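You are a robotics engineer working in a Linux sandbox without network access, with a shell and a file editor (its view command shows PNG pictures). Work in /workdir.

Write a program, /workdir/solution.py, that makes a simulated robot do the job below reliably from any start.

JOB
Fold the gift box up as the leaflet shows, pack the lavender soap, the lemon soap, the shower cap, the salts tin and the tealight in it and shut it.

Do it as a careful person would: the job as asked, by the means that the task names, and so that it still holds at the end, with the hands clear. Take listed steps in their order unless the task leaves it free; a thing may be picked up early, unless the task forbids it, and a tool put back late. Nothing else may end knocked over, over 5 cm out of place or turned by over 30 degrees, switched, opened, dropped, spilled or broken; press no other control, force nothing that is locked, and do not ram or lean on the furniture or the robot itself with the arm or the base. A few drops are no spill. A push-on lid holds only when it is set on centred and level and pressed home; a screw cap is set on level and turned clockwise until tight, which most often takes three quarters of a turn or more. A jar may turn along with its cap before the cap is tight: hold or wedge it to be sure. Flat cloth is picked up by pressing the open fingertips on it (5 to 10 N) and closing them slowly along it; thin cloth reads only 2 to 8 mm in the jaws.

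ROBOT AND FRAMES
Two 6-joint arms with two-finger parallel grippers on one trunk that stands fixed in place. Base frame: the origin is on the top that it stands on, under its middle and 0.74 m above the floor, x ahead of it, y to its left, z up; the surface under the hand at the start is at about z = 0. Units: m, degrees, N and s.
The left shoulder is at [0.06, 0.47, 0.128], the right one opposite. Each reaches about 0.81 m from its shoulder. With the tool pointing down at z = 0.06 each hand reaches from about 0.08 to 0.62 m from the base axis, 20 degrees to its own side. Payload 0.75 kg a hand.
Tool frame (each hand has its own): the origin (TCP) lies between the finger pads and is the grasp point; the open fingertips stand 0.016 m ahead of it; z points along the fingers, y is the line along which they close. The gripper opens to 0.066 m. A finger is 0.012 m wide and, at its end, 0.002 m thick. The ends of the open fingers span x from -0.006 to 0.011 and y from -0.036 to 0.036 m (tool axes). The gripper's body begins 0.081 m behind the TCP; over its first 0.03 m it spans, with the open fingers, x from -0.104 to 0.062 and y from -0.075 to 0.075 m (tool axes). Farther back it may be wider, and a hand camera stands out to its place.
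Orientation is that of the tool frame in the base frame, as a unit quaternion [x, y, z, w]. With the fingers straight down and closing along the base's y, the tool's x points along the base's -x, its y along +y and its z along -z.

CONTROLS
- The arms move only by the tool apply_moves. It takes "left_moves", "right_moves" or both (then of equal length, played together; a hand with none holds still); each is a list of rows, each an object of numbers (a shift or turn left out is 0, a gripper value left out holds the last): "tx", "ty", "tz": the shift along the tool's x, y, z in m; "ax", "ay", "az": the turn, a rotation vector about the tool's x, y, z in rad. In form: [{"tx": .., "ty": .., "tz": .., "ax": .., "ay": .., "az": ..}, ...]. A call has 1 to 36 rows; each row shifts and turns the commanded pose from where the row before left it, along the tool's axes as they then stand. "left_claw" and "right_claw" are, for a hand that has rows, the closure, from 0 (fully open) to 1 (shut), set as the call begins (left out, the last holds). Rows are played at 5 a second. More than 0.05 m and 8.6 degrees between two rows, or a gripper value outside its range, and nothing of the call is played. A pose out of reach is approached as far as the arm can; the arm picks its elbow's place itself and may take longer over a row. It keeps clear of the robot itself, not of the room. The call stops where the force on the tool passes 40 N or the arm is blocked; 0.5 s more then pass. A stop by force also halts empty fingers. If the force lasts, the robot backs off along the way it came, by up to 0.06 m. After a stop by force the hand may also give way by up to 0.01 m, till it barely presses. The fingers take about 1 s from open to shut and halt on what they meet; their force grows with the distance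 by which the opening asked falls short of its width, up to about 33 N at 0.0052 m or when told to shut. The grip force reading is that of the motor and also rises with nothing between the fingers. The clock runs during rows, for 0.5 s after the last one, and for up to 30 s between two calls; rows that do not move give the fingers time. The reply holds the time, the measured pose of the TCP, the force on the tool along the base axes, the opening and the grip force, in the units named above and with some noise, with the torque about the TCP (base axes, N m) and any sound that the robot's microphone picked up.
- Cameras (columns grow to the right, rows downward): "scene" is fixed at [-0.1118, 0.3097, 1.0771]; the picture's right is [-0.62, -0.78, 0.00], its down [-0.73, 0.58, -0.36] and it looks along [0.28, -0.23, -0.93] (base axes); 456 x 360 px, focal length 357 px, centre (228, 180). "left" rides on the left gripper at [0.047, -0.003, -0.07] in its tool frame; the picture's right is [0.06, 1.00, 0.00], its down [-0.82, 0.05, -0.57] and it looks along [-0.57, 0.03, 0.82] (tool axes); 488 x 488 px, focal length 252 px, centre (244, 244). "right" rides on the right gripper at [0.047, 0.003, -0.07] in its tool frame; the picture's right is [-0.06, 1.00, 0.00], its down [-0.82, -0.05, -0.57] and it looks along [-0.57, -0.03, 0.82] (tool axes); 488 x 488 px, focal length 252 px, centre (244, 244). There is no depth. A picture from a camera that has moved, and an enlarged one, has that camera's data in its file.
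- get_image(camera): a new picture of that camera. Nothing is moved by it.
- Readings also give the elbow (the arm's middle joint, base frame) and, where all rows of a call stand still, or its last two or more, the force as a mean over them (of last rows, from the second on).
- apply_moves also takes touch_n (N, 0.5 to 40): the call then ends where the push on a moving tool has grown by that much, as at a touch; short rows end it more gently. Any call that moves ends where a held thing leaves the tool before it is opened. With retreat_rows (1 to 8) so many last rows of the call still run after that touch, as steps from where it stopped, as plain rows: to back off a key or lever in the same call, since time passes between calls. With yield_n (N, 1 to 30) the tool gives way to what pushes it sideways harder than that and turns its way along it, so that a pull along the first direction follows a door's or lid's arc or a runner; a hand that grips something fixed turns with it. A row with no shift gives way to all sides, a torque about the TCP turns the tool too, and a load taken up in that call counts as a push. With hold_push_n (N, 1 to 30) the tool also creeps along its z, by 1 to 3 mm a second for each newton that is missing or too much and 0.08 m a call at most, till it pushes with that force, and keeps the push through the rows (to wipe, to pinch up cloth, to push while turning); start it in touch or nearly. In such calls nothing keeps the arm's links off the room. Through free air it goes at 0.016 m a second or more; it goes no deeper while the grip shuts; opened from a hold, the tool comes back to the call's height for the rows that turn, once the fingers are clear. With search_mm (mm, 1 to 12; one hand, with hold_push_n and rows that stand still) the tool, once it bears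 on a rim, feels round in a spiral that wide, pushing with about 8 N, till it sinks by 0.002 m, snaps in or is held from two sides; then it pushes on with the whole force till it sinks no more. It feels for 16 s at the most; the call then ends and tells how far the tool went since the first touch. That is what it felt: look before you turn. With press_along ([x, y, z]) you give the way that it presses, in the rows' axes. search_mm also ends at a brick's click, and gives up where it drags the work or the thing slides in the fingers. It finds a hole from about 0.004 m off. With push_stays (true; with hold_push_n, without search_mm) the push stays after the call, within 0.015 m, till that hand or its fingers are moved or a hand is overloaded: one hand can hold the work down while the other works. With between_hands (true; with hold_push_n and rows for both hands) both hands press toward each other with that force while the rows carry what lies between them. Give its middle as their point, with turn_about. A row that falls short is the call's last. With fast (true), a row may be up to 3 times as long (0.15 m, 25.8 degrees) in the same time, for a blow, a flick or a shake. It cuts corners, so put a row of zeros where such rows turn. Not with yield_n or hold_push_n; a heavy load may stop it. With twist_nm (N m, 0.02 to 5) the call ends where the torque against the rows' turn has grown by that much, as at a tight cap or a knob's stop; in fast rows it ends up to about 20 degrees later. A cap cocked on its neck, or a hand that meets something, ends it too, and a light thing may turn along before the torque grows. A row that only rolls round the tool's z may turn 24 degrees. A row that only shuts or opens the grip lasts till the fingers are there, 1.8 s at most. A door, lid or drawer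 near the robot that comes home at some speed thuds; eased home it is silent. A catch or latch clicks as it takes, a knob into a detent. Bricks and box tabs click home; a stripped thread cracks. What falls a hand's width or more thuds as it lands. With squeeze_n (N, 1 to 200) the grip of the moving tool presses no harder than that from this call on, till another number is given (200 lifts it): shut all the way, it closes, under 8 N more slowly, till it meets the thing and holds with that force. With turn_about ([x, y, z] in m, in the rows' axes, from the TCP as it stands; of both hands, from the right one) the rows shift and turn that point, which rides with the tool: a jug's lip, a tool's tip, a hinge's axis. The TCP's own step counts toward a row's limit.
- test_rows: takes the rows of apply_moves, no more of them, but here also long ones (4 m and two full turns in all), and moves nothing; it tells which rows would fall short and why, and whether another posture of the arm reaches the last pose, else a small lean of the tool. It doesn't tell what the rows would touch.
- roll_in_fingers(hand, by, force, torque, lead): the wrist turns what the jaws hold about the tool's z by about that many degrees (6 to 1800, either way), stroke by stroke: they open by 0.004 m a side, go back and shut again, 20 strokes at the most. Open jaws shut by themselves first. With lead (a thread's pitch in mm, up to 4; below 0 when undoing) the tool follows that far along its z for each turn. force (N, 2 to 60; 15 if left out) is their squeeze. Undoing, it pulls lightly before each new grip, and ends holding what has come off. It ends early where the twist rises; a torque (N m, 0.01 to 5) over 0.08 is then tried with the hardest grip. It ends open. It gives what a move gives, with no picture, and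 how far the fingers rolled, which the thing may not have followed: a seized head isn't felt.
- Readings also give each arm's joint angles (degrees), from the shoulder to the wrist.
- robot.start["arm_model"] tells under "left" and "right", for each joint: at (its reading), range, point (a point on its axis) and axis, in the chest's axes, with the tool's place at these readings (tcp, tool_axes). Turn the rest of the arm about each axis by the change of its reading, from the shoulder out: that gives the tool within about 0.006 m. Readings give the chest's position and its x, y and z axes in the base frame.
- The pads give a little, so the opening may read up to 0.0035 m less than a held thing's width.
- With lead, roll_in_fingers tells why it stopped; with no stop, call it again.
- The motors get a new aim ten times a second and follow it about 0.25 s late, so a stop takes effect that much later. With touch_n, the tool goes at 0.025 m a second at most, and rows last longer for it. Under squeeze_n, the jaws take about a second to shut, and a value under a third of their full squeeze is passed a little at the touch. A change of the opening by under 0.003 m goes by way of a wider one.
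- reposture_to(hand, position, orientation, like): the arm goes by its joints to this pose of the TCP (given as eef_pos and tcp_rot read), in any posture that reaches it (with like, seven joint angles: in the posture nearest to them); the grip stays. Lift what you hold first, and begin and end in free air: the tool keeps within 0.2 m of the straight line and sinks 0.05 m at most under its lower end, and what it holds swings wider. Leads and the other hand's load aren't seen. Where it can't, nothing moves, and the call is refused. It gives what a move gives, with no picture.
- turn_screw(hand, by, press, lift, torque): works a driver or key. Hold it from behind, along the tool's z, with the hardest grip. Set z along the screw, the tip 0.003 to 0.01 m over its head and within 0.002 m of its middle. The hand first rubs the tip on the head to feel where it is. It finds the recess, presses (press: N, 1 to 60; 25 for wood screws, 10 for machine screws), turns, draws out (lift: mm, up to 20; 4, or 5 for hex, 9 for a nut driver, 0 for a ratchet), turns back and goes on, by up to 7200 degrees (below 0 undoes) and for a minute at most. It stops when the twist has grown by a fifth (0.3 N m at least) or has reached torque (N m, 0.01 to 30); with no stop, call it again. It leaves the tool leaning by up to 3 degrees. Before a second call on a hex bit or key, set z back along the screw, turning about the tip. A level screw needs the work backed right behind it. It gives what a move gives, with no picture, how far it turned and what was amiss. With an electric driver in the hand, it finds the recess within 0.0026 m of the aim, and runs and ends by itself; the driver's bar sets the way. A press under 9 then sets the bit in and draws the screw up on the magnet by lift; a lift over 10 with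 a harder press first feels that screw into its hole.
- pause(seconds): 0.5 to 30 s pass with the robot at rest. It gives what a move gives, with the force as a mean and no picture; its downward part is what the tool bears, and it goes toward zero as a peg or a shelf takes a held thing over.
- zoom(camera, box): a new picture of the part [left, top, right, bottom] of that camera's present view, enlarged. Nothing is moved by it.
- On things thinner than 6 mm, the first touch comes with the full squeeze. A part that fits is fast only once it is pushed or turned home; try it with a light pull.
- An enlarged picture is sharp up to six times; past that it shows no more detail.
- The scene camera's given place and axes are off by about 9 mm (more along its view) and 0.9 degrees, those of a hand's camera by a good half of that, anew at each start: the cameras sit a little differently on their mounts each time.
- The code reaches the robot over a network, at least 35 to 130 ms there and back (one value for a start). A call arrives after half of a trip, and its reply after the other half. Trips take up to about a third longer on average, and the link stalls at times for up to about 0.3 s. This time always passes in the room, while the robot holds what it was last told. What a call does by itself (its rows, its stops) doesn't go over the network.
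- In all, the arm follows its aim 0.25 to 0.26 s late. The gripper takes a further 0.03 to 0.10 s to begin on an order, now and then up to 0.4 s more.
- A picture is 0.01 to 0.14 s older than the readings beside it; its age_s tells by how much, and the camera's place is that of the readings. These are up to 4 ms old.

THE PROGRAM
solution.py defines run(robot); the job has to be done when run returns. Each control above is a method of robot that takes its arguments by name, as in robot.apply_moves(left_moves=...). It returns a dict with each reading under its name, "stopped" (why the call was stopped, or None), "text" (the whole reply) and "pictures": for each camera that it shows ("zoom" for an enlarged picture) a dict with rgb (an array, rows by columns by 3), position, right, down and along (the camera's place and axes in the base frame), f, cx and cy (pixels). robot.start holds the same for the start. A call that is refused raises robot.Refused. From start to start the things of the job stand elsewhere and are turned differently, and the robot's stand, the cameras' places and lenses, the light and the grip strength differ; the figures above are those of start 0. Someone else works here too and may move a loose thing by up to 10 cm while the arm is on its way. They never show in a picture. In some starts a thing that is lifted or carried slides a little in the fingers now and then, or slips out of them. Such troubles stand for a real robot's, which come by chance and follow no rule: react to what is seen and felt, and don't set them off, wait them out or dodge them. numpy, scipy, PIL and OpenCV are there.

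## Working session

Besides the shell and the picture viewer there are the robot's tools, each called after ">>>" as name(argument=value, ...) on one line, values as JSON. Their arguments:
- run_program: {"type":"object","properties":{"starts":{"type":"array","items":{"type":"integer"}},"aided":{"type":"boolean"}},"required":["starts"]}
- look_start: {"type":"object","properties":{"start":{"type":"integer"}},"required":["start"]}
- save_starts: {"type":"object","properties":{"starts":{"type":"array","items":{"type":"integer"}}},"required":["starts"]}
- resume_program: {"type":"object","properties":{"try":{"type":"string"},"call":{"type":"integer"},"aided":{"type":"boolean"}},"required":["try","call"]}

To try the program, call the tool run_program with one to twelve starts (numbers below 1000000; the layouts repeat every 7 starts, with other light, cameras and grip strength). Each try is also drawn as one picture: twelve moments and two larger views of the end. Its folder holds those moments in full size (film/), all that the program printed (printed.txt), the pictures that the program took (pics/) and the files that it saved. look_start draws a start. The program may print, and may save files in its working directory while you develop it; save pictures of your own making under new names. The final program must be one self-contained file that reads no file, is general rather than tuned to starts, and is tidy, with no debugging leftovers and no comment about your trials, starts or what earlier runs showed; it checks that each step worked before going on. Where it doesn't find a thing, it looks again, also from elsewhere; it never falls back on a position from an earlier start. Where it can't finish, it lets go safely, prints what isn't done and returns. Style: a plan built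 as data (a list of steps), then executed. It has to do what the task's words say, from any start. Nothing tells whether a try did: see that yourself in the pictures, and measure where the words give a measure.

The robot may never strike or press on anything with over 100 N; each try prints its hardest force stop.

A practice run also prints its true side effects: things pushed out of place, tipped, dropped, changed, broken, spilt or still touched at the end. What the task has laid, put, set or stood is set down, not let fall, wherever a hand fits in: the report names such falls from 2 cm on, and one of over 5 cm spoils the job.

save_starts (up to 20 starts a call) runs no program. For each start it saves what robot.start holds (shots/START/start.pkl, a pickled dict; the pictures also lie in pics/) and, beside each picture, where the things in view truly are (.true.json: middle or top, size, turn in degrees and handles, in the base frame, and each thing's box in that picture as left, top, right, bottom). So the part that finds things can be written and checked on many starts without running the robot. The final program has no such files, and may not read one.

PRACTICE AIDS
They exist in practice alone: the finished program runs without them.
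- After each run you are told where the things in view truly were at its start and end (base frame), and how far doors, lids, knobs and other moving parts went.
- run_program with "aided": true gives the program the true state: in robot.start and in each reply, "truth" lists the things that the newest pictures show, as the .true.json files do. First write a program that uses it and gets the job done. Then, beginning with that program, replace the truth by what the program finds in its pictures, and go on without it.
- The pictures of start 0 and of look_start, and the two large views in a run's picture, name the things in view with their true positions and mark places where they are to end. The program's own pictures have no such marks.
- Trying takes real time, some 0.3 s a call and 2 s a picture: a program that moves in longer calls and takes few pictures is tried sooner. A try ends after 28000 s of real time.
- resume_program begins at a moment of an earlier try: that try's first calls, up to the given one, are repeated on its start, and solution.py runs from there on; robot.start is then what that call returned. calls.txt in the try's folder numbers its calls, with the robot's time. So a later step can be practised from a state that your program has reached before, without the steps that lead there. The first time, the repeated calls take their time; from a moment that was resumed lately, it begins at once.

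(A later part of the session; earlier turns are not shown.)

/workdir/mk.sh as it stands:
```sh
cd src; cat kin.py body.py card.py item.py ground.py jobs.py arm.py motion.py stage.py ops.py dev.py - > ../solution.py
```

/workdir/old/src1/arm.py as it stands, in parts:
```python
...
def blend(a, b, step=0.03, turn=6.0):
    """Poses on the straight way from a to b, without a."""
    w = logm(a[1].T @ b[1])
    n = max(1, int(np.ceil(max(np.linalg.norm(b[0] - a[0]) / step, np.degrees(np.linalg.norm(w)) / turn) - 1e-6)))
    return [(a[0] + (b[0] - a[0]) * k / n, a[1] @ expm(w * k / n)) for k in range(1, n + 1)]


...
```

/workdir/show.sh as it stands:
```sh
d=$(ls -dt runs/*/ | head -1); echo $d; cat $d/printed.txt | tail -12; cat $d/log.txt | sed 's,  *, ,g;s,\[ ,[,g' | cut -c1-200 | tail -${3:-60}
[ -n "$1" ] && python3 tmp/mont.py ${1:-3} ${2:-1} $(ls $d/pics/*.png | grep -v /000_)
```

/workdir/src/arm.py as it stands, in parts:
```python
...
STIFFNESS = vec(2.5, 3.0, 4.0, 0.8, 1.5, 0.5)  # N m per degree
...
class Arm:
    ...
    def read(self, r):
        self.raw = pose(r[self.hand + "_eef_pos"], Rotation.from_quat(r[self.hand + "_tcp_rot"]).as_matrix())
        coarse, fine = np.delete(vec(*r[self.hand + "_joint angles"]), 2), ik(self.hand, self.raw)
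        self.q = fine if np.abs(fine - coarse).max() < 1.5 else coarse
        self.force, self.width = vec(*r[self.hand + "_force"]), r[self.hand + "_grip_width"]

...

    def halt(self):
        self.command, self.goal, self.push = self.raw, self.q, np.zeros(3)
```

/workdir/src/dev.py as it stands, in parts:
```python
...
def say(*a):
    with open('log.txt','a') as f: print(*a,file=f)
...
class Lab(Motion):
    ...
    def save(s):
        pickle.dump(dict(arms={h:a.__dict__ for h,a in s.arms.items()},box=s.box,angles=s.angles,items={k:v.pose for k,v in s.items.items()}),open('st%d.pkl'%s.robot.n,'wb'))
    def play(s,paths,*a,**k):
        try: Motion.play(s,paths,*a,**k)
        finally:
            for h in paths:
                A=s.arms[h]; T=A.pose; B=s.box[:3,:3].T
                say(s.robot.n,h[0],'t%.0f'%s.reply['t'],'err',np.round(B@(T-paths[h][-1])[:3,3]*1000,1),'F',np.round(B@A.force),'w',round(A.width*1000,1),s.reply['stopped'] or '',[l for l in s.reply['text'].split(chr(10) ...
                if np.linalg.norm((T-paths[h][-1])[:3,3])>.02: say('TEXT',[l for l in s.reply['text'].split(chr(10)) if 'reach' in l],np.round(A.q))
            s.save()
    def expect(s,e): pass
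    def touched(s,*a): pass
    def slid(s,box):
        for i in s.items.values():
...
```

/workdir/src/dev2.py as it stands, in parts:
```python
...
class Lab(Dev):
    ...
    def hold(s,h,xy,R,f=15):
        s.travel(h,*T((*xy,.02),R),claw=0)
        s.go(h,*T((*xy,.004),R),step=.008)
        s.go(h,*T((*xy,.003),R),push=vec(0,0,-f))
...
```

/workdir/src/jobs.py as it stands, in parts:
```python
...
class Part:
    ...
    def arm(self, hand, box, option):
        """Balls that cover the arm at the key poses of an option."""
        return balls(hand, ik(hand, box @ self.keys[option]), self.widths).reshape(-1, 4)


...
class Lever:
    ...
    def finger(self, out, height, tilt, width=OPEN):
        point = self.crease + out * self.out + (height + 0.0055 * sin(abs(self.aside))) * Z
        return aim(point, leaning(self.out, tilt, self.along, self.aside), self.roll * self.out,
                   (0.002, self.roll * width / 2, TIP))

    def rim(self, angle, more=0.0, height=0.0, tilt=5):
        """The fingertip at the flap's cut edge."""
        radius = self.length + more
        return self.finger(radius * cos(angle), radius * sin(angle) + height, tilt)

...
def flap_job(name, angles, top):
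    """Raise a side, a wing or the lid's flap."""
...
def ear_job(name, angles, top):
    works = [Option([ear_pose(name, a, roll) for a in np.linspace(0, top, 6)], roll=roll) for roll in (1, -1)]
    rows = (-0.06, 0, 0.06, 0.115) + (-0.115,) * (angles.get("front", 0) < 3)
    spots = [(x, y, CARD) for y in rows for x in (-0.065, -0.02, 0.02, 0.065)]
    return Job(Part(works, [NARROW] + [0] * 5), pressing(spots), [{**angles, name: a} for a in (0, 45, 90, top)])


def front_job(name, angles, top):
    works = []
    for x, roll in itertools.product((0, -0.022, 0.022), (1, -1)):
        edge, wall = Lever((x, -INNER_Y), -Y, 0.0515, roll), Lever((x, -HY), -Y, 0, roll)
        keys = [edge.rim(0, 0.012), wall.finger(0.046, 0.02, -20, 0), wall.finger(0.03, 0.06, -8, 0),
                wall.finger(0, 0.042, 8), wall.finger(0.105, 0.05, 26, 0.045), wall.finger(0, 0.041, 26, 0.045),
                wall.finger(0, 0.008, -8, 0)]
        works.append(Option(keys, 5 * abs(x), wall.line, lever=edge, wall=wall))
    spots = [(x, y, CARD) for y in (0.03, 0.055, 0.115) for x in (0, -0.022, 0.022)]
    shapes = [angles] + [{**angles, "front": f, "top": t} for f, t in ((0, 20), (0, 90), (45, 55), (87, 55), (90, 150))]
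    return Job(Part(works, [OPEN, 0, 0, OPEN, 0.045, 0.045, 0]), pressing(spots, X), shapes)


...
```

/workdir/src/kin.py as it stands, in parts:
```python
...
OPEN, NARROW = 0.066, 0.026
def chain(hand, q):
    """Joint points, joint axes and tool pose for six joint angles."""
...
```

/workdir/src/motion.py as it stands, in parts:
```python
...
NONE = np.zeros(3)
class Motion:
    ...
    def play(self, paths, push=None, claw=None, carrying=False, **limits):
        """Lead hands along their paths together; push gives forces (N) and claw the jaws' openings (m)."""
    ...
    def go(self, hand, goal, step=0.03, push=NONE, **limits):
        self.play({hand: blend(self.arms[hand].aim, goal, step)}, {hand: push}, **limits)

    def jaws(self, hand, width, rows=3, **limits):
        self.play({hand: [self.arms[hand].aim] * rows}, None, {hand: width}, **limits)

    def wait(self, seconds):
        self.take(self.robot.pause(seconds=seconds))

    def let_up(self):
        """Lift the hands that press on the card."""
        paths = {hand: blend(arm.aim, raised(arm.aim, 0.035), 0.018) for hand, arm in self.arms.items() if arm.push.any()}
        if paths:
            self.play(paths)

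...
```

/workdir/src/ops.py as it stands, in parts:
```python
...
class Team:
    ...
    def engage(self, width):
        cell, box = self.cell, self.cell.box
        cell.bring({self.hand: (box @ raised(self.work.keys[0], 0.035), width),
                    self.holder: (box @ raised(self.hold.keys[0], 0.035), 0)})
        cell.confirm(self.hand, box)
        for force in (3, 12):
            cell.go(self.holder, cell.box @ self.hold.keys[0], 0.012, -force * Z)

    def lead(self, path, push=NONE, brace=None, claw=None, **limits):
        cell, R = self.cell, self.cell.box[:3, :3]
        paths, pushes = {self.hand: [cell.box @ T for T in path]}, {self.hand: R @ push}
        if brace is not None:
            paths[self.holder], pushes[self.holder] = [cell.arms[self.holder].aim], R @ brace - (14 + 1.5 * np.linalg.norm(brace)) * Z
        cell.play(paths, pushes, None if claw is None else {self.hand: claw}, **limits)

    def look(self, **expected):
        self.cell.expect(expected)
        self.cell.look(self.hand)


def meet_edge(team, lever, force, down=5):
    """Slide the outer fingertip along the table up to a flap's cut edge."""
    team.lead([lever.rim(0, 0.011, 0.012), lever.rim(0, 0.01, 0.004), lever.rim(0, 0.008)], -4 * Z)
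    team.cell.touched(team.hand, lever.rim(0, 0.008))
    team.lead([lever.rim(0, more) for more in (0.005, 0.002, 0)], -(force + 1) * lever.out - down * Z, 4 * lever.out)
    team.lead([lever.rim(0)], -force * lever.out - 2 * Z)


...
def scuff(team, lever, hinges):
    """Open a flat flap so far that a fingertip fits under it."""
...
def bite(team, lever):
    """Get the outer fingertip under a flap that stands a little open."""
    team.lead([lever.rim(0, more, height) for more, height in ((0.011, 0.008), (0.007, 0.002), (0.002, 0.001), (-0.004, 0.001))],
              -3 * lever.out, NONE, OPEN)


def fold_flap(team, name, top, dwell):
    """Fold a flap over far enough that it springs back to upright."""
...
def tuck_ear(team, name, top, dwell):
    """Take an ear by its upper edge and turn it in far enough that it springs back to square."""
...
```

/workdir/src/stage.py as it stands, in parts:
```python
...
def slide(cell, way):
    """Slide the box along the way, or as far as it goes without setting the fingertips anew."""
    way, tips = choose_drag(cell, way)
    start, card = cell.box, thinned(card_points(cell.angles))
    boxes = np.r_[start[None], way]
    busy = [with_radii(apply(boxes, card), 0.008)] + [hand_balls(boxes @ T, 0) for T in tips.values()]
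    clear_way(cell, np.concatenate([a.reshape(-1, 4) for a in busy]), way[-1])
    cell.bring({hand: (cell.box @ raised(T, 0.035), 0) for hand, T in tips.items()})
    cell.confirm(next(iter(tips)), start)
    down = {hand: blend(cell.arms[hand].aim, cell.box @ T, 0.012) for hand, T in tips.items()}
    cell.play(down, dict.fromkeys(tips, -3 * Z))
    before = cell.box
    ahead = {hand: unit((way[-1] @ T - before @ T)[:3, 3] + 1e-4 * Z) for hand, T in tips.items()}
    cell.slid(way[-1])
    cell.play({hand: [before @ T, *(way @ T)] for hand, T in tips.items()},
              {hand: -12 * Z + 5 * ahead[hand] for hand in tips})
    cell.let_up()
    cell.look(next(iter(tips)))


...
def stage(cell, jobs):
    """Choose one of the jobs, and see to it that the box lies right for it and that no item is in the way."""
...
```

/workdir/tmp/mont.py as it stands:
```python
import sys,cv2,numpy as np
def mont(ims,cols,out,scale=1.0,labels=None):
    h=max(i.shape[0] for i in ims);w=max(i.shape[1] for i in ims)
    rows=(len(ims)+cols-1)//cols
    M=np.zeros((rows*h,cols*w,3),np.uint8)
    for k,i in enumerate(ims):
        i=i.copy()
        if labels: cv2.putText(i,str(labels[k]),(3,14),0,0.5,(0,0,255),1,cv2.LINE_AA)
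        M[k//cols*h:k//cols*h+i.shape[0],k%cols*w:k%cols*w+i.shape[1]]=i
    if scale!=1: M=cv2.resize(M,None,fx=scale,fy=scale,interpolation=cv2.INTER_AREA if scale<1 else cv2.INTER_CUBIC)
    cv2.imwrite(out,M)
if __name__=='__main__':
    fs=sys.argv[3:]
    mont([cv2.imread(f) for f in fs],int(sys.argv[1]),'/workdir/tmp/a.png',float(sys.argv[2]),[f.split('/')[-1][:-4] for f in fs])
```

View /workdir/runs/066_start4/film.png

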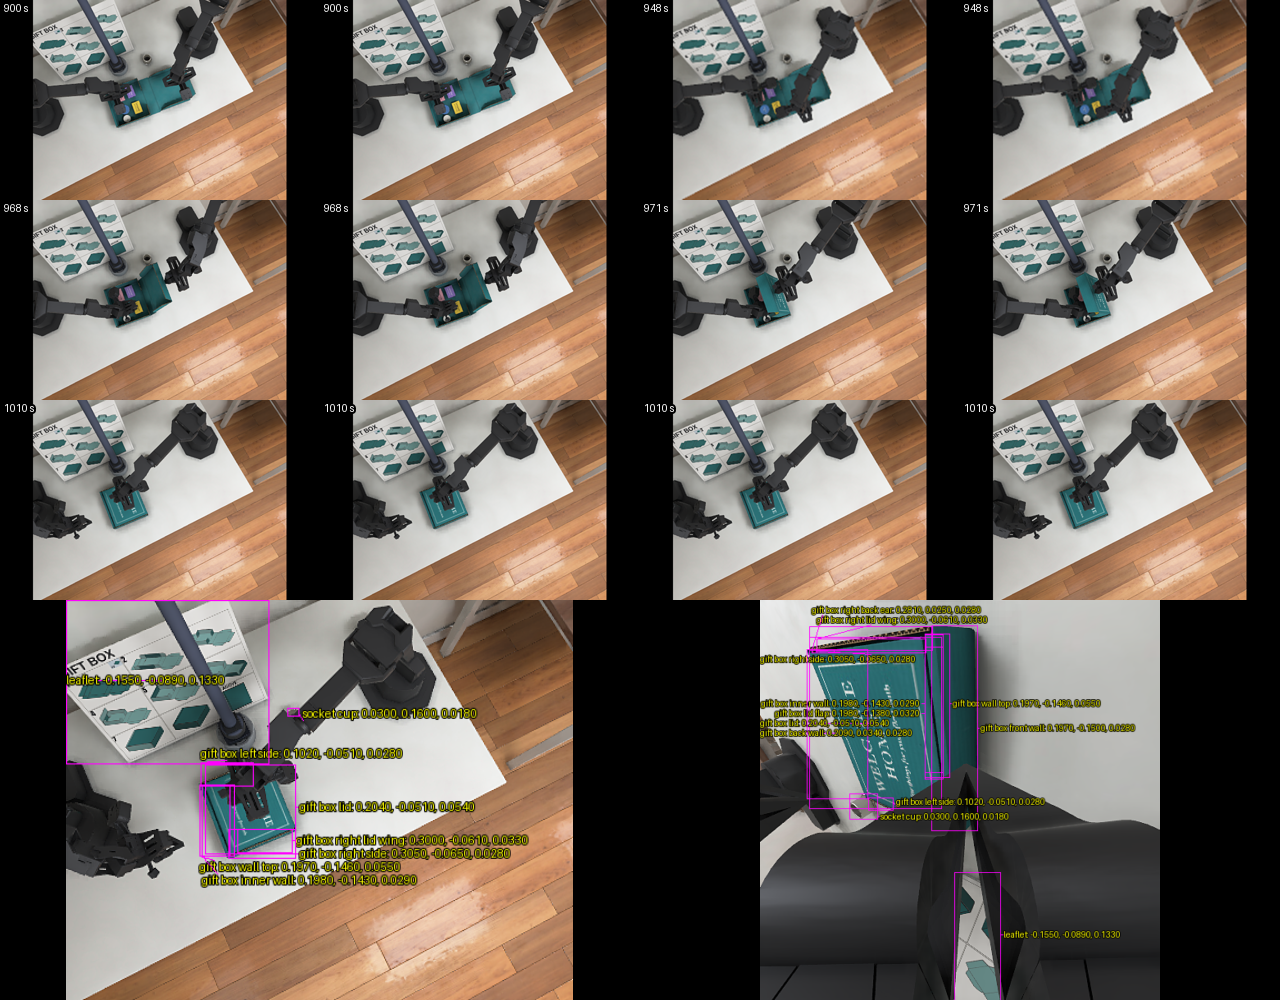

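```bash
cd /workdir; for r in 039 046 047 048 049 050; do echo == $r; grep -E '\*' runs/${r}_start4/log.txt | sed 's,  *, ,g;s,\[ ,[,g' | cut -c1-190 | tail -14; done
```

```text
== 039
 * 89 right [0.269 -0.161] -7.6 0 {'inner': 8.6, 'top': 93.6, 'front': 10.8}
 * 91 right [0.269 -0.161] -7.6 0 {'inner': 7.9, 'top': 94.0}
 * 93 right [0.27 -0.161] -7.6 3 {'inner': 5.2, 'top': 49.9, 'back': 2.9, 'front': 41.9, 'front ear+': 79.3, 'front ear-': 78.9, 'side+': 83.4, 'side-': 83.0}
 * 95 right [0.27 -0.161] -7.6 0 {'top': 51.6, 'front': 17.6, 'inner': 9.0, 'back': 0.2, 'front ear+': 78.4, 'front ear-': 78.2}
 * 97 right [0.27 -0.161] -7.6 0 {'front': 78.6, 'front ear+': 86.9, 'front ear-': 86.8, 'side+': 79.6}
 * 99 right [0.27 -0.161] -7.6 0 {'front': 80.4, 'front ear+': 87.3, 'front ear-': 87.2, 'side-': 78.9}
 * 103 right [0.27 -0.161] -7.6 0 {'inner': 14.1, 'top': 70.7, 'front': 61.1, 'front ear+': 82.3, 'front ear-': 81.9}
 * 105 right [0.27 -0.161] -7.6 0 {'inner': 18.5, 'top': 76.0, 'front': 66.9, 'front ear+': 91.0, 'front ear-': 92.1}
 * 107 right [0.27 -0.161] -7.6 0 {'inner': 22.9, 'top': 75.6, 'front': 73.4, 'front ear+': 102.0, 'front ear-': 103.3, 'side+': 82.7}
 * 109 right [0.27 -0.161] -7.6 0 {'inner': 26.0, 'top': 84.9, 'front': 69.2, 'front ear+': 94.3, 'front ear-': 95.8, 'side+': 90.0}
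 * 111 right [0.27 -0.161] -7.6 0 {'inner': 34.9, 'top': 78.2, 'front': 70.1, 'front ear+': 94.9, 'front ear-': 96.4}
 * 113 right [0.27 -0.161] -7.6 0 {'inner': 37.6, 'top': 76.2}
 * 115 right [0.27 -0.161] -7.6 0 {'inner': 54.3, 'top': 63.2, 'front': 70.9, 'front ear+': 89.2, 'front ear-': 90.8}
 * 117 right [0.267 -0.165] -8.1 12 {'inner': 58.9, 'top': 59.9, 'front': 59.6, 'back': 6.4, 'front ear+': 88.8, 'front ear-': 89.0, 'back ear+': -6.8, 'side+': 91.9}
== 046
 * 166 right [0.265 -0.176] -5.8 0 {'inner': 62.1, 'top': 83.9, 'front': 88.0, 'side+': 88.6, 'side-': 88.6}
 * 168 right [0.265 -0.176] -5.8 0 {'inner': 68.6, 'front': 88.5, 'top': 87.7, 'side+': 89.0, 'side-': 89.0}
 * 170 right [0.265 -0.176] -5.8 0 {'inner': 84.6, 'top': 82.0}
 * 172 right [0.264 -0.179] -5.8 1 {'front': 89.6, 'inner': 105.6, 'back': 0.8, 'top': 70.0}
 * 174 right [0.264 -0.179] -5.8 0 {'inner': 106.8, 'back': 0.3}
 * 176 right [0.264 -0.179] -5.8 0 {}
== 047
 * 174 right [0.264 -0.179] -5.8 1 {'inner': 107.1, 'top': 73.1}
 * 176 right [0.264 -0.179] -5.8 0 {'inner': 103.2, 'back': 0.1, 'top': 77.1}
 * 178 right [0.264 -0.179] -5.8 0 {'inner': 99.2, 'top': 81.3}
 * 180 right [0.264 -0.179] -5.8 2 {'back': 2.2}
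 * 182 right [0.264 -0.179] -5.8 0 {'inner': 98.5, 'back': 0.1, 'top': 81.9}
 * 184 right [0.264 -0.179] -5.8 0 {'inner': 97.1}
 * 186 right [0.264 -0.179] -5.8 0 {}
== 048
 * 97 right [0.27 -0.162] -7.6 0 {'top': 48.4, 'front': 87.2, 'front ear+': 93.9, 'front ear-': 94.7, 'back ear+': -4.5, 'back ear-': -11.1, 'side+': 79.2}
 * 99 right [0.27 -0.162] -7.6 0 {'top': 52.3, 'front': 36.0, 'front ear+': 78.1, 'front ear-': 77.9}
 * 101 right [0.27 -0.162] -7.6 0 {'top': 55.1, 'front': 42.4}
== 049
 * 194 scene [0.247 -0.135] -6.5 0 {}
== 050
 * 202 right [0.248 -0.136] -6.3 0 {'back ear+': 78.5}
 * 204 right [0.248 -0.136] -6.3 0 {'back ear+': 164.7}
 * 208 right [0.248 -0.136] -6.3 0 {'back ear+': 88.6, 'side+': 89.2, 'front ear+': 89.6}
```

```bash
cd /workdir; cat >> src/ops.py <<'EOF'


def stand_front(team):
    """Raise the front wall by the inner wall, and bend the first crease of the wall top on the way."""
    cell, edge, wall = team.cell, team.work.lever, team.work.wall
    scuff(team, edge, ["inner", "top"])
    bite(team, edge)
    team.lead(wall.through(OPEN, (107, 14, 5), (99, 28, 5), (91, 38, 5), (85, 42, 5)), -3 * wall.out)
    team.lead(wall.through(0, (55, 30, 0), (58, 17, 0)))
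    cell.jaws(team.hand, 0, 5, squeeze_n=200)
    team.lead(wall.through(0, (55, 19, -5), (51, 20, -10), (47, 20, -15), (46, 20, -20)), -12 * wall.out, 6 * wall.out)
    cell.wait(2)
    team.lead(wall.through(0, (51, 31, -17), (46, 42, -14), (40, 51, -11), (31, 59, -8)), brace=NONE)
    cell.jaws(team.hand, OPEN)
    team.lead(wall.through(OPEN, (64, 40, 5), (64, 25, 5), (64, 12, 5), (52, 13, 8), (45, 22, 8), (35, 32, 8),
                           (24, 39, 8), (13, 42, 8), (4, 42, 8), (0, 42, 8)))
    cell.wait(3)
    team.lead(wall.through(OPEN, (20, 42, 8), (45, 45, 8), (55, 75, 8), (60, 110, 12), (95, 108, 20)))
    team.look(front=(40, 15), top=(52, 20), inner=(10, 20))


def roll_front(team):
    """With one finger outside the front wall, lead the inner wall over with the other, and pinch its tabs home."""
    cell, wall = team.cell, team.work.wall
    team.lead(wall.through(0.045, (95, 108, 20), (110, 80, 26), (105, 52, 26)), claw=0.045)
    team.lead(wall.through(0.045, (88, 52, 26), (70, 52, 26), (55, 49, 26), (40, 46, 26)), brace=NONE)
    team.lead(wall.through(0.045, (30, 43, 26), (20, 41, 26), (10, 41, 26), (2, 41, 26)))
    team.lead(wall.through(0.04, (2, 41, 20), (2, 41, 12), (2, 41, 5)), claw=0.04)
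    team.lead(wall.through(0.035, (2, 34, 0)), claw=0.035)
    team.lead(wall.through(0.03, (2, 26, 0), (2, 18, 0), (2, 8, 0)), claw=0.03)
    team.lead(wall.through(0.018, (2, 8, 0)), claw=0.018)
    clicks = cell.clicks
    team.lead(wall.through(0, *[(-2, 8, 0)] * 4), claw=0, squeeze_n=200)
    for _ in range(6):
        if cell.clicks >= clicks + 2:
            break
        team.lead(wall.through(0, *[(-2, 8, tilt) for tilt in (4, 8, 4, 0, -4, -8, -4, 0) * 2]))
    team.lead(wall.through(0, *[(-2, 9, 0)] * 3), claw=NARROW)
    team.lead(wall.through(0, (-2, 30, 0), (-2, 55, 0), (-2, 80, 0)))
    team.look(front=(88, 10), top=(82, 15), inner=(97, 20))
EOF
python3 - <<'EOF'
s=open('/workdir/src/jobs.py').read()
s=s.replace('''    def rim(self''','''    def through(self, width, *stops):
        """Poses from the fingertip's places (mm out from the crease, mm up) and tilts."""
        return [self.finger(out / 1000, height / 1000, tilt, width) for out, height, tilt in stops]

    def rim(self''')
s=s.replace("wall.finger(0.105, 0.05, 26, 0.045)","wall.finger(0.11, 0.06, 26, 0.045)")
open('/workdir/src/jobs.py','w').write(s)
s=open('/workdir/src/dev.py').read()
s=s.replace("            s.save()\n    def expect","            s.save()\n        if s.verbose: s.look(s.verbose)\n    verbose=None\n    def expect")
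open('/workdir/src/dev.py','w').write(s)
EOF
cat > tmp/e.py <<'EOF'
def run(robot):
    c=Lab(robot); c.look()
    todo=['side+','side-']
    while todo:
        name,team=stage(c,{n:flap_job(n,c.angles,158) for n in todo}); say('=====',name); fold_flap(team,name,158,10); todo.remove(name)
    todo=['front ear+','front ear-','back ear+','back ear-']
    while todo:
        name,team=stage(c,{n:ear_job(n,c.angles,165) for n in todo}); say('=====',name); tuck_ear(team,name,*((152,3) if 'front' in name else (165,6))); todo.remove(name)
    name,team=stage(c,{'front':front_job('front',c.angles,90)}); say('===== front'); c.verbose=team.hand
    stand_front(team); roll_front(team); c.look()
EOF
sh mk.sh < tmp/e.py; python3 tmp/fake.py
```

```text
ok sim 448 cpu 56.0
```

>>> run_program(starts=[4], aided=true)

```text
start 4: the program crashed; ended at 326 s after 131 calls; force stops 1, the hardest at 40 N; side effects: welcome is still touched; picture: runs/067_start4/film.png
truly, at the start (base frame, m): gift box middle [0.229, -0.203, 0.002], turned -8.0 degrees; lavender soap middle [0.191, 0.353, 0.01], turned 120.0 degrees; gift box inside top [0.229, -0.201, 0.003], turned -8.0 degrees; lemon soap middle [0.132, 0.243, 0.01], turned -162.0 degrees; shower cap middle [0.236, 0.468, 0.009], turned -178.0 degrees; salts tin middle [0.221, 0.24, 0.01], turned 62.0 degrees; tealight middle [0.394, 0.271, 0.009], turned 116.0 degrees; gift box right front ear middle [0.339, -0.337, 0.002], turned to -0.0 degrees (shut 90.0, open 0.0); gift box inner wall middle [0.204, -0.379, 0.002], turned to -0.0 degrees (shut 90.0, open 0.0); gift box wall top middle [0.208, -0.35, 0.002], turned to -0.0 degrees (shut 90.0, open 0.0); gift box front wall middle [0.212,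 -0.32, 0.002], turned to -0.0 degrees (shut 90.0, open 0.0); gift box right side middle [0.355, -0.221, 0.002], turned to 0.0 degrees (shut 90.0, open 0.0); gift box left front ear middle [0.085, -0.301, 0.002], turned to -0.0 degrees (shut 90.0, open 0.0); gift box right back ear middle [0.372, -0.105, 0.002], turned to 0.0 degrees (shut 90.0, open 0.0)
truly, at the end (base frame, m): gift box middle [0.237, -0.164, 0.002], turned -14.0 degrees; lavender soap middle [0.191, 0.353, 0.01], turned 120.0 degrees; gift box inside top [0.238, -0.163, 0.003], turned -14.0 degrees; lemon soap middle [0.132, 0.243, 0.01], turned -162.0 degrees; shower cap middle [0.236, 0.468, 0.009], turned -178.0 degrees; salts tin middle [0.221, 0.24, 0.01], turned 62.0 degrees; tealight middle [0.394, 0.271, 0.009], turned 116.0 degrees; gift box left side middle [0.139, -0.139, 0.028], turned to 89.1 degrees (shut 90.0, open 0.0); gift box right side middle [0.337, -0.19, 0.028], turned to 87.7 degrees (shut 90.0, open 0.0); gift box right front ear middle [0.286, -0.269, 0.029], turned to 87.6 degrees (shut 90.0, open 0.0); gift box front wall middle [0.208, -0.279, 0.002], turned to 0.0 degrees (shut 90.0, open 0.0); gift box left back ear middle [0.189, -0.06, 0.029], turned to 87.3 degrees (shut 90.0, open 0.0); gift box right back ear middle [0.331, -0.096, 0.029], turned to 87.2 degrees (shut 90.0, open 0.0); gift box back wall middle [0.267, -0.05, 0.002], turned to 0.0 degrees (shut 90.0, open 0.0); gift box wall top middle [0.201, -0.308, 0.002], turned to 0.3 degrees (shut 90.0, open 0.0); gift box inner wall middle [0.194, -0.336, 0.002], turned to 0.0 degrees (shut 90.0, open 0.0)
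truly, parts that move: gift box right front ear turns from 90 (shut) to 0 (open) degrees: -0 at the start, -30.7 to 152.9 on the way, 87.6 at the end; gift box inner wall turns from 90 (shut) to 0 (open) degrees: -0 at the start, -0 to -0 on the way, 0 at the end; gift box wall top turns from 90 (shut) to 0 (open) degrees: -0 at the start, -0 to 0.3 on the way, 0.3 at the end; gift box front wall turns from 90 (shut) to 0 (open) degrees: -0 at the start, -0 to 1.8 on the way, 0 at the end; gift box right side turns from 90 (shut) to 0 (open) degrees: 0 at the start, 0 to 147.5 on the way, 87.7 at the end; gift box left front ear turns from 90 (shut) to 0 (open) degrees: -0 at the start, -38.9 to 151.4 on the way, 86.5 at the end; gift box right back ear turns from 90 (shut) to 0 (open) degrees: 0 at the start, -30.6 to 163.5 on the way, 87.2 at the end; gift box back wall turns from 90 (shut) to 0 (open) degrees: -0 at the start, -1.9 to 0.3 on the way, 0 at the end
Traceback (most recent call last):
  File "solution.py", line 1303, in run
    name,team=stage(c,{'front':front_job('front',c.angles,90)}); say('===== front'); c.verbose=team.hand
              ~~~~~^^^^^^^^^^^^^^^^^^^^^^^^^^^^^^^^^^^^^^^^^^^^
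  File "solution.py", line 1071, in stage
    slide(cell, best_station(cell, jobs))
    ~~~~~^^^^^^^^^^^^^^^^^^^^^^^^^^^^^^^^
  File "solution.py", line 1036, in slide
    cell.play({hand: [before @ T, *(way @ T)] for hand, T in tips.items()},
    ~~~~~~~~~^^^^^^^^^^^^^^^^^^^^^^^^^^^^^^^^^^^^^^^^^^^^^^^^^^^^^^^^^^^^^^
  File "solution.py", line 1257, in play
    try: Motion.play(s,paths,*a,**k)
         ~~~~~~~~~~~^^^^^^^^^^^^^^^^
  File "solution.py", line 751, in play
    raise Trouble(self.reply["stopped"])
<run_path>.Trouble: stopped in row 4 (right hand): the force on the tool passed its limit at 40 N (the readings are from after the stop); the commanded pose is now the measured one
```

```bash
cd /workdir; d=$(ls -dt runs/*/ | head -1); cat $d/printed.txt | tail; grep -E '\*|===|stop|TEXT' $d/log.txt | grep -v '{}' | sed 's,  *, ,g;s,\[ ,[,g' | cut -c1-200 | tail -90
```

```text
    cell.play({hand: [before @ T, *(way @ T)] for hand, T in tips.items()},
    ~~~~~~~~~^^^^^^^^^^^^^^^^^^^^^^^^^^^^^^^^^^^^^^^^^^^^^^^^^^^^^^^^^^^^^^
              {hand: -12 * Z + 5 * ahead[hand] for hand in tips})
              ^^^^^^^^^^^^^^^^^^^^^^^^^^^^^^^^^^^^^^^^^^^^^^^^^^^
  File "solution.py", line 1257, in play
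    try: Motion.play(s,paths,*a,**k)
         ~~~~~~~~~~~^^^^^^^^^^^^^^^^
  File "solution.py", line 751, in play
    raise Trouble(self.reply["stopped"])
<run_path>.Trouble: stopped in row 4 (right hand): the force on the tool passed its limit at 40 N (the readings are from after the stop); the commanded pose is now the measured one
===== side+
 * 19 right [0.229 -0.206] -8.5 0 {'side+': 19.6}
 * 24 right [0.229 -0.206] -8.5 0 {'side+': 143.8, 'front ear+': -19.5, 'back ear+': -19.5}
 * 27 right [0.229 -0.206] -8.5 0 {'side+': 87.5, 'front ear+': -14.0, 'back ear+': -13.9}
===== side-
 * 47 right [0.228 -0.204] -9.1 0 {'side-': 18.5}
 * 52 right [0.228 -0.204] -9.1 0 {'back ear-': -25.2, 'side-': 146.3, 'front ear-': -25.2}
 * 55 right [0.229 -0.203] -9.1 0 {'back ear-': -18.4, 'side-': 88.6, 'front ear-': -18.4}
===== front ear+
 * 69 right [0.228 -0.2 ] -8.7 0 {'front ear+': 88.1, 'side+': 87.8}
===== back ear+
 * 83 right [0.232 -0.202] -7.4 0 {'back ear+': 87.2}
 * slide to [0.224 -0.175] -15.0
===== front ear-
 * 104 right [0.228 -0.181] -13.3 0 {'front ear-': 86.8, 'side-': 88.7}
 * slide to [0.224 -0.175] -15.0
===== back ear-
 * 125 left [0.227 -0.172] -14.3 0 {'back ear-': 87.3, 'side-': 89.2}
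 * slide to [0.26 -0.15] -15.0
131 r t326 err [-17.9 -22.6 -0.1] F [2. 4. 4.] w 0.5 stopped in row 4 (right hand): the force on the tool passed its limit at 40 N (the readings are from after the stop); the commanded pose is now the
TEXT [] [60. 11. 118. -1. 50. 73.]
```

```bash
cd /workdir; d=runs/067_start4; grep -A8 'slide to' $d/log.txt | sed 's,  *, ,g;s,\[ ,[,g' | cut -c1-150; tail -3 $d/calls.txt | cut -c1-600
```

```text
 * slide to [0.224 -0.175] -15.0
89 r t211 err [1.7 -3.2 -0.1] F [3. -10. 15.] w 0.0 
89 l t211 err [-0.4 2.1 1.7] F [-4. -4. 14.] w 0.0 
90 l t213 err [1.4 -1. 3.7] F [-0. 1. -1.] w 0.0 
90 r t213 err [-0.2 -0.5 0.3] F [-0. -2. -2.] w 0.0 
 * 91 right [0.229 -0.179] -12.5 0 {}
92 r t217 err [-0. -1.2 -2.2] F [1. 2. -0.] w 25.9 
93 l t224 err [0.7 -1.9 2.4] F [1. -0. 1.] w 0.0 
 * 94 right [0.229 -0.179] -12.5 0 {}
--
 * slide to [0.224 -0.175] -15.0
110 r t268 err [0.7 -2.7 -0.3] F [5. -5. 13.] w 0.0 
111 r t270 err [0.5 -0.4 0.6] F [-0. 2. -0.] w 0.0 
 * 112 right [0.225 -0.174] -13.9 0 {}
113 l t276 err [-0.1 -1. -0.3] F [-2. 3. 0.] w 26.3 
114 r t280 err [0.1 -1.3 0.2] F [1. 1. -0.] w 0.0 
 * 115 left [0.225 -0.174] -13.9 0 {}
116 r t282 err [-0.3 -1.4 0.4] F [-1. -2. 13.] w 0.0 
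117 r t283 err [-0.4 -1.4 0.3] F [-1. -3. 23.] w 0.0 
--
 * slide to [0.26 -0.15] -15.0
131 r t326 err [-17.9 -22.6 -0.1] F [2. 4. 4.] w 0.5 stopped in row 4 (right hand): the force on the tool passed its limit at 40 N (the readings are f
TEXT [] [60. 11. 118. -1. 50. 73.]
129 322.7 s get_image
130 324.7 s apply_moves
131 326.1 s apply_moves
```

```bash
cd /workdir; python3 - <<'EOF'
s=open('src/arm.py').read()
s=s.replace('''    def halt(self):''','''    def feel(self):
        """While pressing down on something firm: take in how far the force is off."""
        points, axes, T = chain(self.hand, self.q)
        excess = np.clip(self.force[2] + self.push[2], -3, 15)
        self.bias -= np.cross(axes, T[:3, 3] - points)[:, 2] * excess / STIFFNESS

    def halt(self):''')
open('src/arm.py','w').write(s)
s=open('src/motion.py').read()
s=s.replace('''    def let_up(self):''','''    def touch(self, goals):
        """Set fingertips down lightly on something firm."""
        self.play({hand: blend(self.arms[hand].aim, T, 0.012) for hand, T in goals.items()}, dict.fromkeys(goals, -4 * Z))
        for hand in goals:
            self.arms[hand].feel()

    def let_up(self):''')
open('src/motion.py','w').write(s)
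s=open('src/stage.py').read()
s=s.replace('''    down = {hand: blend(cell.arms[hand].aim, cell.box @ T, 0.012) for hand, T in tips.items()}
    cell.play(down, dict.fromkeys(tips, -3 * Z))
''','''    cell.touch({hand: cell.box @ T for hand, T in tips.items()})
''').replace("-12 * Z + 5 * ahead","-11 * Z + 6 * ahead")
open('src/stage.py','w').write(s)
s=open('src/ops.py').read()
s=s.replace('''        for force in (3, 12):
            cell.go(self.holder, cell.box @ self.hold.keys[0], 0.012, -force * Z)
''','''        cell.touch({self.holder: cell.box @ self.hold.keys[0]})
        cell.go(self.holder, cell.box @ self.hold.keys[0], push=-14 * Z)
''').replace('''    team.cell.touched(team.hand, lever.rim(0, 0.008))
''','''    team.cell.arms[team.hand].feel()
    team.cell.touched(team.hand, lever.rim(0, 0.008))
''')
open('src/ops.py','w').write(s)
EOF
cat > tmp/e.py <<'EOF'
def run(robot):
    c=Lab(robot,('067_start4',125)); c.look('left')
    name,team=stage(c,{'front':front_job('front',c.angles,90)}); say('===== front'); c.verbose=team.hand
    stand_front(team); roll_front(team); c.look()
EOF
sh mk.sh < tmp/e.py; python3 tmp/fake.py
```

```text
ok sim 116 cpu 4.8
```

>>> resume_program(try="067_start4", call=125, aided=true)

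```text
start 4: the program crashed; ended at 422 s after 88 calls; force stops 1, the hardest at 51 N; side effects: welcome inner is still touched; welcome back is still touched; picture: runs/068_start4/film.png
truly, at the start (base frame, m): gift box middle [0.229, -0.203, 0.002], turned -8.0 degrees; lavender soap middle [0.191, 0.353, 0.01], turned 120.0 degrees; gift box inside top [0.229, -0.201, 0.003], turned -8.0 degrees; lemon soap middle [0.132, 0.243, 0.01], turned -162.0 degrees; shower cap middle [0.236, 0.468, 0.009], turned -178.0 degrees; salts tin middle [0.221, 0.24, 0.01], turned 62.0 degrees; tealight middle [0.394, 0.271, 0.009], turned 116.0 degrees; gift box right front ear middle [0.339, -0.337, 0.002], turned to -0.0 degrees (shut 90.0, open 0.0); gift box inner wall middle [0.204, -0.379, 0.002], turned to -0.0 degrees (shut 90.0, open 0.0); gift box wall top middle [0.208, -0.35, 0.002], turned to -0.0 degrees (shut 90.0, open 0.0); gift box front wall middle [0.212, -0.32, 0.002], turned to -0.0 degrees (shut 90.0, open 0.0); gift box right side middle [0.355, -0.221, 0.002], turned to 0.0 degrees (shut 90.0, open 0.0); gift box left front ear middle [0.085, -0.301, 0.002], turned to -0.0 degrees (shut 90.0, open 0.0); gift box right back ear middle [0.372, -0.105, 0.002], turned to 0.0 degrees (shut 90.0, open 0.0)
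truly, at the end (base frame, m): gift box middle [0.226, -0.17, 0.002], turned -9.0 degrees; lavender soap middle [0.191, 0.353, 0.01], turned 120.0 degrees; gift box inside top [0.226, -0.168, 0.003], turned -9.0 degrees; lemon soap middle [0.132, 0.243, 0.01], turned -162.0 degrees; shower cap middle [0.236, 0.468, 0.009], turned -178.0 degrees; salts tin middle [-0.014, 0.249, 0.01], turned 13.0 degrees; tealight middle [0.394, 0.271, 0.009], turned 116.0 degrees; gift box inner wall middle [0.204, -0.314, 0.034], turned to 51.2 degrees (shut 90.0, open 0.0); gift box back wall middle [0.244, -0.053, 0.002], turned to 0.0 degrees (shut 90.0, open 0.0); gift box wall top middle [0.204, -0.315, 0.006], turned to 45.0 degrees (shut 90.0, open 0.0); gift box front wall middle [0.208, -0.287, 0.002], turned to 1.5 degrees (shut 90.0, open 0.0); gift box right back ear middle [0.312, -0.093, 0.029], turned to 87.8 degrees (shut 90.0, open 0.0); gift box right front ear middle [0.285, -0.27, 0.029], turned to 87.0 degrees (shut 90.0, open 0.0); gift box left back ear middle [0.168, -0.07, 0.029], turned to 87.5 degrees (shut 90.0, open 0.0); gift box left front ear middle [0.14, -0.248, 0.029], turned to 85.9 degrees (shut 90.0, open 0.0); gift box lid middle [0.262, 0.059, 0.002], turned to -0.0 degrees (shut 90.0, open 0.0)
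truly, parts that move: gift box right front ear turns from 90 (shut) to 0 (open) degrees: -0 at the start, -31.7 to 152.4 on the way, 87 at the end; gift box inner wall turns from 90 (shut) to 0 (open) degrees: -0 at the start, -0.4 to 57.5 on the way, 51.2 at the end; gift box wall top turns from 90 (shut) to 0 (open) degrees: -0 at the start, -0.4 to 45.4 on the way, 45 at the end; gift box front wall turns from 90 (shut) to 0 (open) degrees: -0 at the start, -0.2 to 5.6 on the way, 1.5 at the end; gift box right side turns from 90 (shut) to 0 (open) degrees: 0 at the start, 0 to 147.8 on the way, 87.7 at the end; gift box left front ear turns from 90 (shut) to 0 (open) degrees: -0 at the start, -34.4 to 150.6 on the way, 85.9 at the end; gift box right back ear turns from 90 (shut) to 0 (open) degrees: 0 at the start, -31.6 to 163.7 on the way, 87.8 at the end; gift box back wall turns from 90 (shut) to 0 (open) degrees: -0 at the start, -0.6 to 0.8 on the way, 0 at the end
Traceback (most recent call last):
  File "solution.py", line 1310, in run
    stand_front(team); roll_front(team); c.look()
    ~~~~~~~~~~~^^^^^^
  File "solution.py", line 1208, in stand_front
    team.lead(wall.through(0, (55, 19, -5), (51, 20, -10), (47, 20, -15), (46, 20, -20)), -12 * wall.out, 6 * wall.out)
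    ~~~~~~~~~^^^^^^^^^^^^^^^^^^^^^^^^^^^^^^^^^^^^^^^^^^^^^^^^^^^^^^^^^^^^^^^^^^^^^^^^^^^^^^^^^^^^^^^^^^^^^^^^^^^^^^^^^^
  File "solution.py", line 1106, in lead
    cell.play(paths, pushes, None if claw is None else {self.hand: claw}, **limits)
    ~~~~~~~~~^^^^^^^^^^^^^^^^^^^^^^^^^^^^^^^^^^^^^^^^^^^^^^^^^^^^^^^^^^^^^^^^^^^^^^
  File "solution.py", line 1269, in play
    try: Motion.play(s,paths,*a,**k)
         ~~~~~~~~~~~^^^^^^^^^^^^^^^^
  File "solution.py", line 757, in play
    raise Trouble(self.reply["stopped"])
<run_path>.Trouble: stopped in row 4 (left hand): the force on the tool passed its limit at 51 N (the readings are from after the stop); the commanded pose is now the measured one
```

```bash
cd /workdir; sh show.sh "" 1 100
```

```text
runs/068_start4/
  File "solution.py", line 1208, in stand_front
    team.lead(wall.through(0, (55, 19, -5), (51, 20, -10), (47, 20, -15), (46, 20, -20)), -12 * wall.out, 6 * wall.out)
    ~~~~~~~~~^^^^^^^^^^^^^^^^^^^^^^^^^^^^^^^^^^^^^^^^^^^^^^^^^^^^^^^^^^^^^^^^^^^^^^^^^^^^^^^^^^^^^^^^^^^^^^^^^^^^^^^^^^
  File "solution.py", line 1106, in lead
    cell.play(paths, pushes, None if claw is None else {self.hand: claw}, **limits)
    ~~~~~~~~~^^^^^^^^^^^^^^^^^^^^^^^^^^^^^^^^^^^^^^^^^^^^^^^^^^^^^^^^^^^^^^^^^^^^^^
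  File "solution.py", line 1269, in play
    try: Motion.play(s,paths,*a,**k)
         ~~~~~~~~~~~^^^^^^^^^^^^^^^^
  File "solution.py", line 757, in play
    raise Trouble(self.reply["stopped"])
<run_path>.Trouble: stopped in row 4 (left hand): the force on the tool passed its limit at 51 N (the readings are from after the stop); the commanded pose is now the measured one
 * held salts tin [0.0055 0.0021 0.0214]
135 l t327 err [0.4 2.6 -2.9] F [-0. 1. 0.] w 48.4 
136 l t328 err [0.7 2.6 -0.3] F [0. 3. 13.] w 48.4 
137 l t330 err [0.6 0.7 -0.9] F [-0. 1. -1.] w 60.2 
138 l t332 err [-0.1 0.9 -0.8] F [-1. -1. -2.] w 60.2 
 * 139 left [0.224 -0.173] -13.9 0 {}
 * item salts tin [-0.014 0.249 0. ] 13 in box [-0.3325 0.3523 0. ]
140 r t336 err [0.5 1.2 -0.2] F [-0. -1. -1.] w 0.2 
141 l t341 err [1.4 -3.5 4.7] F [0. -1. -0.] w 0.2 
 * 142 right [0.224 -0.173] -13.9 0 {}
143 r t343 err [-0.2 -3.5 -0.2] F [-3. -6. 14.] w 0.2 
143 l t343 err [-2. 1. 1.6] F [-1. 2. 16.] w 0.2 
 * slide to [0.224 -0.175] -7.5
144 r t345 err [1.6 -6.6 -0.2] F [-0. 3. 7.] w 0.2 
144 l t345 err [-10.3 -4.3 1.7] F [1. -3. -0.] w 0.2 
145 l t347 err [2.3 -7.7 20.9] F [2. -3. -1.] w 0.2 
TEXT [] [65. 24. 86. -0. 68. -35.]
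145 r t347 err [3.4 3.7 9.9] F [-0. -1. -2.] w 0.2 
 * 146 right [0.221 -0.178] -12.7 0 {}
147 r t353 err [2. 3.9 6.4] F [0. 1. -2.] w 0.2 
148 l t354 err [3.9 -6.4 21.1] F [1. -0. 1.] w 0.2 
TEXT [] [63. 27. 82. -0. 70. -42.]
 * 149 right [0.221 -0.178] -12.7 0 {}
150 r t357 err [-0.1 -0.4 2.1] F [-0. -3. -1.] w 0.2 
150 l t357 err [-0. -1.8 5.2] F [1. 1. -0.] w 0.2 
 * slide to [0.224 -0.175] -7.5
151 r t359 err [1.9 1.9 -0.3] F [-3. -3. 4.] w 0.2 
151 l t359 err [-3.8 2.4 1.9] F [6. -1. 8.] w 0.2 
152 l t361 err [-1.5 -3.2 9.4] F [-0. 0. -2.] w 0.2 
152 r t361 err [1.5 1. 3.6] F [1. 0. -1.] w 0.2 
 * 153 right [0.222 -0.172] -9.1 0 {}
154 r t366 err [-0. -0.2 0.8] F [-1. -2. 0.] w 66.2 
155 l t370 err [-0. -2.6 11.3] F [-2. 5. -1.] w 0.2 
 * 156 right [0.222 -0.172] -9.1 0 {}
157 l t372 err [-2.2 1.7 2.5] F [-4. 5. 2.] w 0.2 
158 l t373 err [-1.8 1.2 2.4] F [-1. 1. 21.] w 0.2 
===== front
159 r t375 err [-1.2 -2. 1.2] F [-1. -4. 5.] w 66.2 
 * 160 right [0.223 -0.174] -9.1 0 {}
161 r t377 err [1.4 1.7 2.3] F [-1. -12. 0.] w 66.2 
161 l t377 err [-1.7 1.3 2.3] F [1. 2. 33.] w 0.2 
 * 162 right [0.223 -0.174] -9.1 0 {}
163 r t378 err [1.1 1.7 2.2] F [1. -7. 0.] w 66.2 
 * 164 right [0.223 -0.174] -9.1 0 {}
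165 r t379 err [1.6 1.5 1.9] F [-1. -11. -2.] w 66.2 
 * 166 right [0.223 -0.174] -9.1 0 {'front': 0.9}
167 r t381 err [0.5 1.4 1.9] F [0. 0. -1.] w 66.2 
 * 168 right [0.223 -0.174] -9.1 0 {}
169 r t383 err [1.4 1. 3.4] F [1. 1. -1.] w 66.2 
 * 170 right [0.223 -0.174] -9.1 0 {}
171 r t385 err [-0.6 -1.9 1.1] F [-2. -4. 6.] w 66.2 
 * 172 right [0.223 -0.174] -9.1 0 {}
173 r t387 err [2.4 1.7 2.3] F [-1. -17. -0.] w 66.3 
173 l t387 err [-1.7 1.4 2.3] F [1. 2. 34.] w 0.2 
 * 174 right [0.223 -0.174] -9.1 0 {'front': -0.0}
175 r t388 err [2.3 1.7 2.3] F [1. -14. -0.] w 66.2 
 * 176 right [0.223 -0.174] -9.1 0 {}
177 r t391 err [3.5 11.4 10.1] F [-1. -1. 0.] w 66.2 
 * 178 right [0.224 -0.173] -8.7 0 {'top': -0.4, 'inner': -0.4}
179 r t393 err [3.8 4.1 5.4] F [-1. -0. 1.] w 66.2 
179 l t393 err [-1.7 1.3 2.1] F [1. -4. 23.] w 0.2 
 * 180 right [0.224 -0.173] -8.7 0 {}
 * 181 right [0.224 -0.173] -8.7 0 {}
182 r t395 err [0.7 1.3 1.2] F [1. 0. 2.] w 66.2 
 * 183 right [0.224 -0.173] -8.7 0 {}
184 r t396 err [1.9 0.8 1.5] F [-1. -15. 5.] w 66.3 
184 l t396 err [-1.7 1.4 2. ] F [-1. 7. 31.] w 0.2 
 * 185 right [0.224 -0.173] -8.7 0 {}
186 r t398 err [1.7 0.7 1.6] F [2. -11. -0.] w 66.2 
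 * 187 right [0.224 -0.173] -8.7 0 {}
188 r t399 err [2. 0.5 2.4] F [-2. -12. -2.] w 66.3 
 * 189 right [0.224 -0.173] -8.7 1 {'back': 0.8}
190 r t400 err [1.8 0.5 1.6] F [0. -4. 1.] w 66.2 
 * 191 right [0.224 -0.173] -8.7 1 {}
192 r t402 err [1.5 0.9 2.2] F [3. 2. -2.] w 66.2 
 * 193 right [0.224 -0.174] -8.7 0 {'back': 0.0}
194 r t404 err [-0.8 -0.5 1.4] F [-0. -1. 1.] w 66.2 
 * 195 right [0.224 -0.174] -8.7 0 {}
196 r t406 err [1.3 1.5 1.4] F [-2. -17. 2.] w 66.3 
196 l t406 err [-1.5 1.2 2. ] F [0. 3. 33.] w 0.2 
 * 197 right [0.224 -0.174] -8.7 0 {}
198 r t407 err [1.3 1.5 1.5] F [0. -13. -2.] w 66.2 
 * 199 right [0.224 -0.174] -8.7 0 {}
200 r t410 err [1.5 1.8 5. ] F [-4. -14. 6.] w 66.2 
 * 201 right [0.224 -0.174] -8.7 0 {'inner': 23.6, 'top': 18.2, 'front': -0.1}
202 r t412 err [1.4 1.8 2.6] F [-0. -1. 1.] w 66.2 
202 l t412 err [-1.4 1.2 2.1] F [1. -2. 22.] w 0.2 
 * 203 right [0.224 -0.174] -8.7 0 {'inner': 7.2, 'top': 4.3}
 * 204 right [0.224 -0.174] -8.7 0 {}
205 r t414 err [1.4 -1.2 1. ] F [-2. -10. 1.] w 66.2 
205 l t414 err [-1.4 1.1 2.1] F [-5. 8. 20.] w 0.2 
 * 206 right [0.224 -0.174] -8.7 0 {'inner': 6.7, 'top': 3.7}
207 r t417 err [1.2 -0.2 2.6] F [-2. -7. 3.] w 66.2 
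 * 208 right [0.224 -0.174] -8.7 0 {'inner': 27.8, 'top': 23.9, 'front': 5.6}
209 r t419 err [-0.3 -4.7 0.1] F [-0. -8. 4.] w 66.2 
 * 210 right [0.224 -0.173] -8.7 0 {'inner': 23.3, 'top': 17.7, 'front': -0.0}
211 r t421 err [0.4 2.4 2.3] F [-1. 1. 2.] w 2.5 
 * 212 right [0.226 -0.171] -8.7 0 {'inner': 57.5, 'top': 26.0, 'front': 3.2}
213 r t422 err [-0.5 -11.1 0.4] F [2. 3. 1.] w 2.2 stopped in row 4 (left hand): the force on the tool passed its limit at 51 N (the readings are from after the stop); the commanded pose is now the me
213 l t422 err [0.9 5.3 2.4] F [-1. 4. 0.] w 1.3 stopped in row 4 (left hand): the force on the tool passed its limit at 51 N (the readings are from after the stop); the commanded pose is now the meas
```

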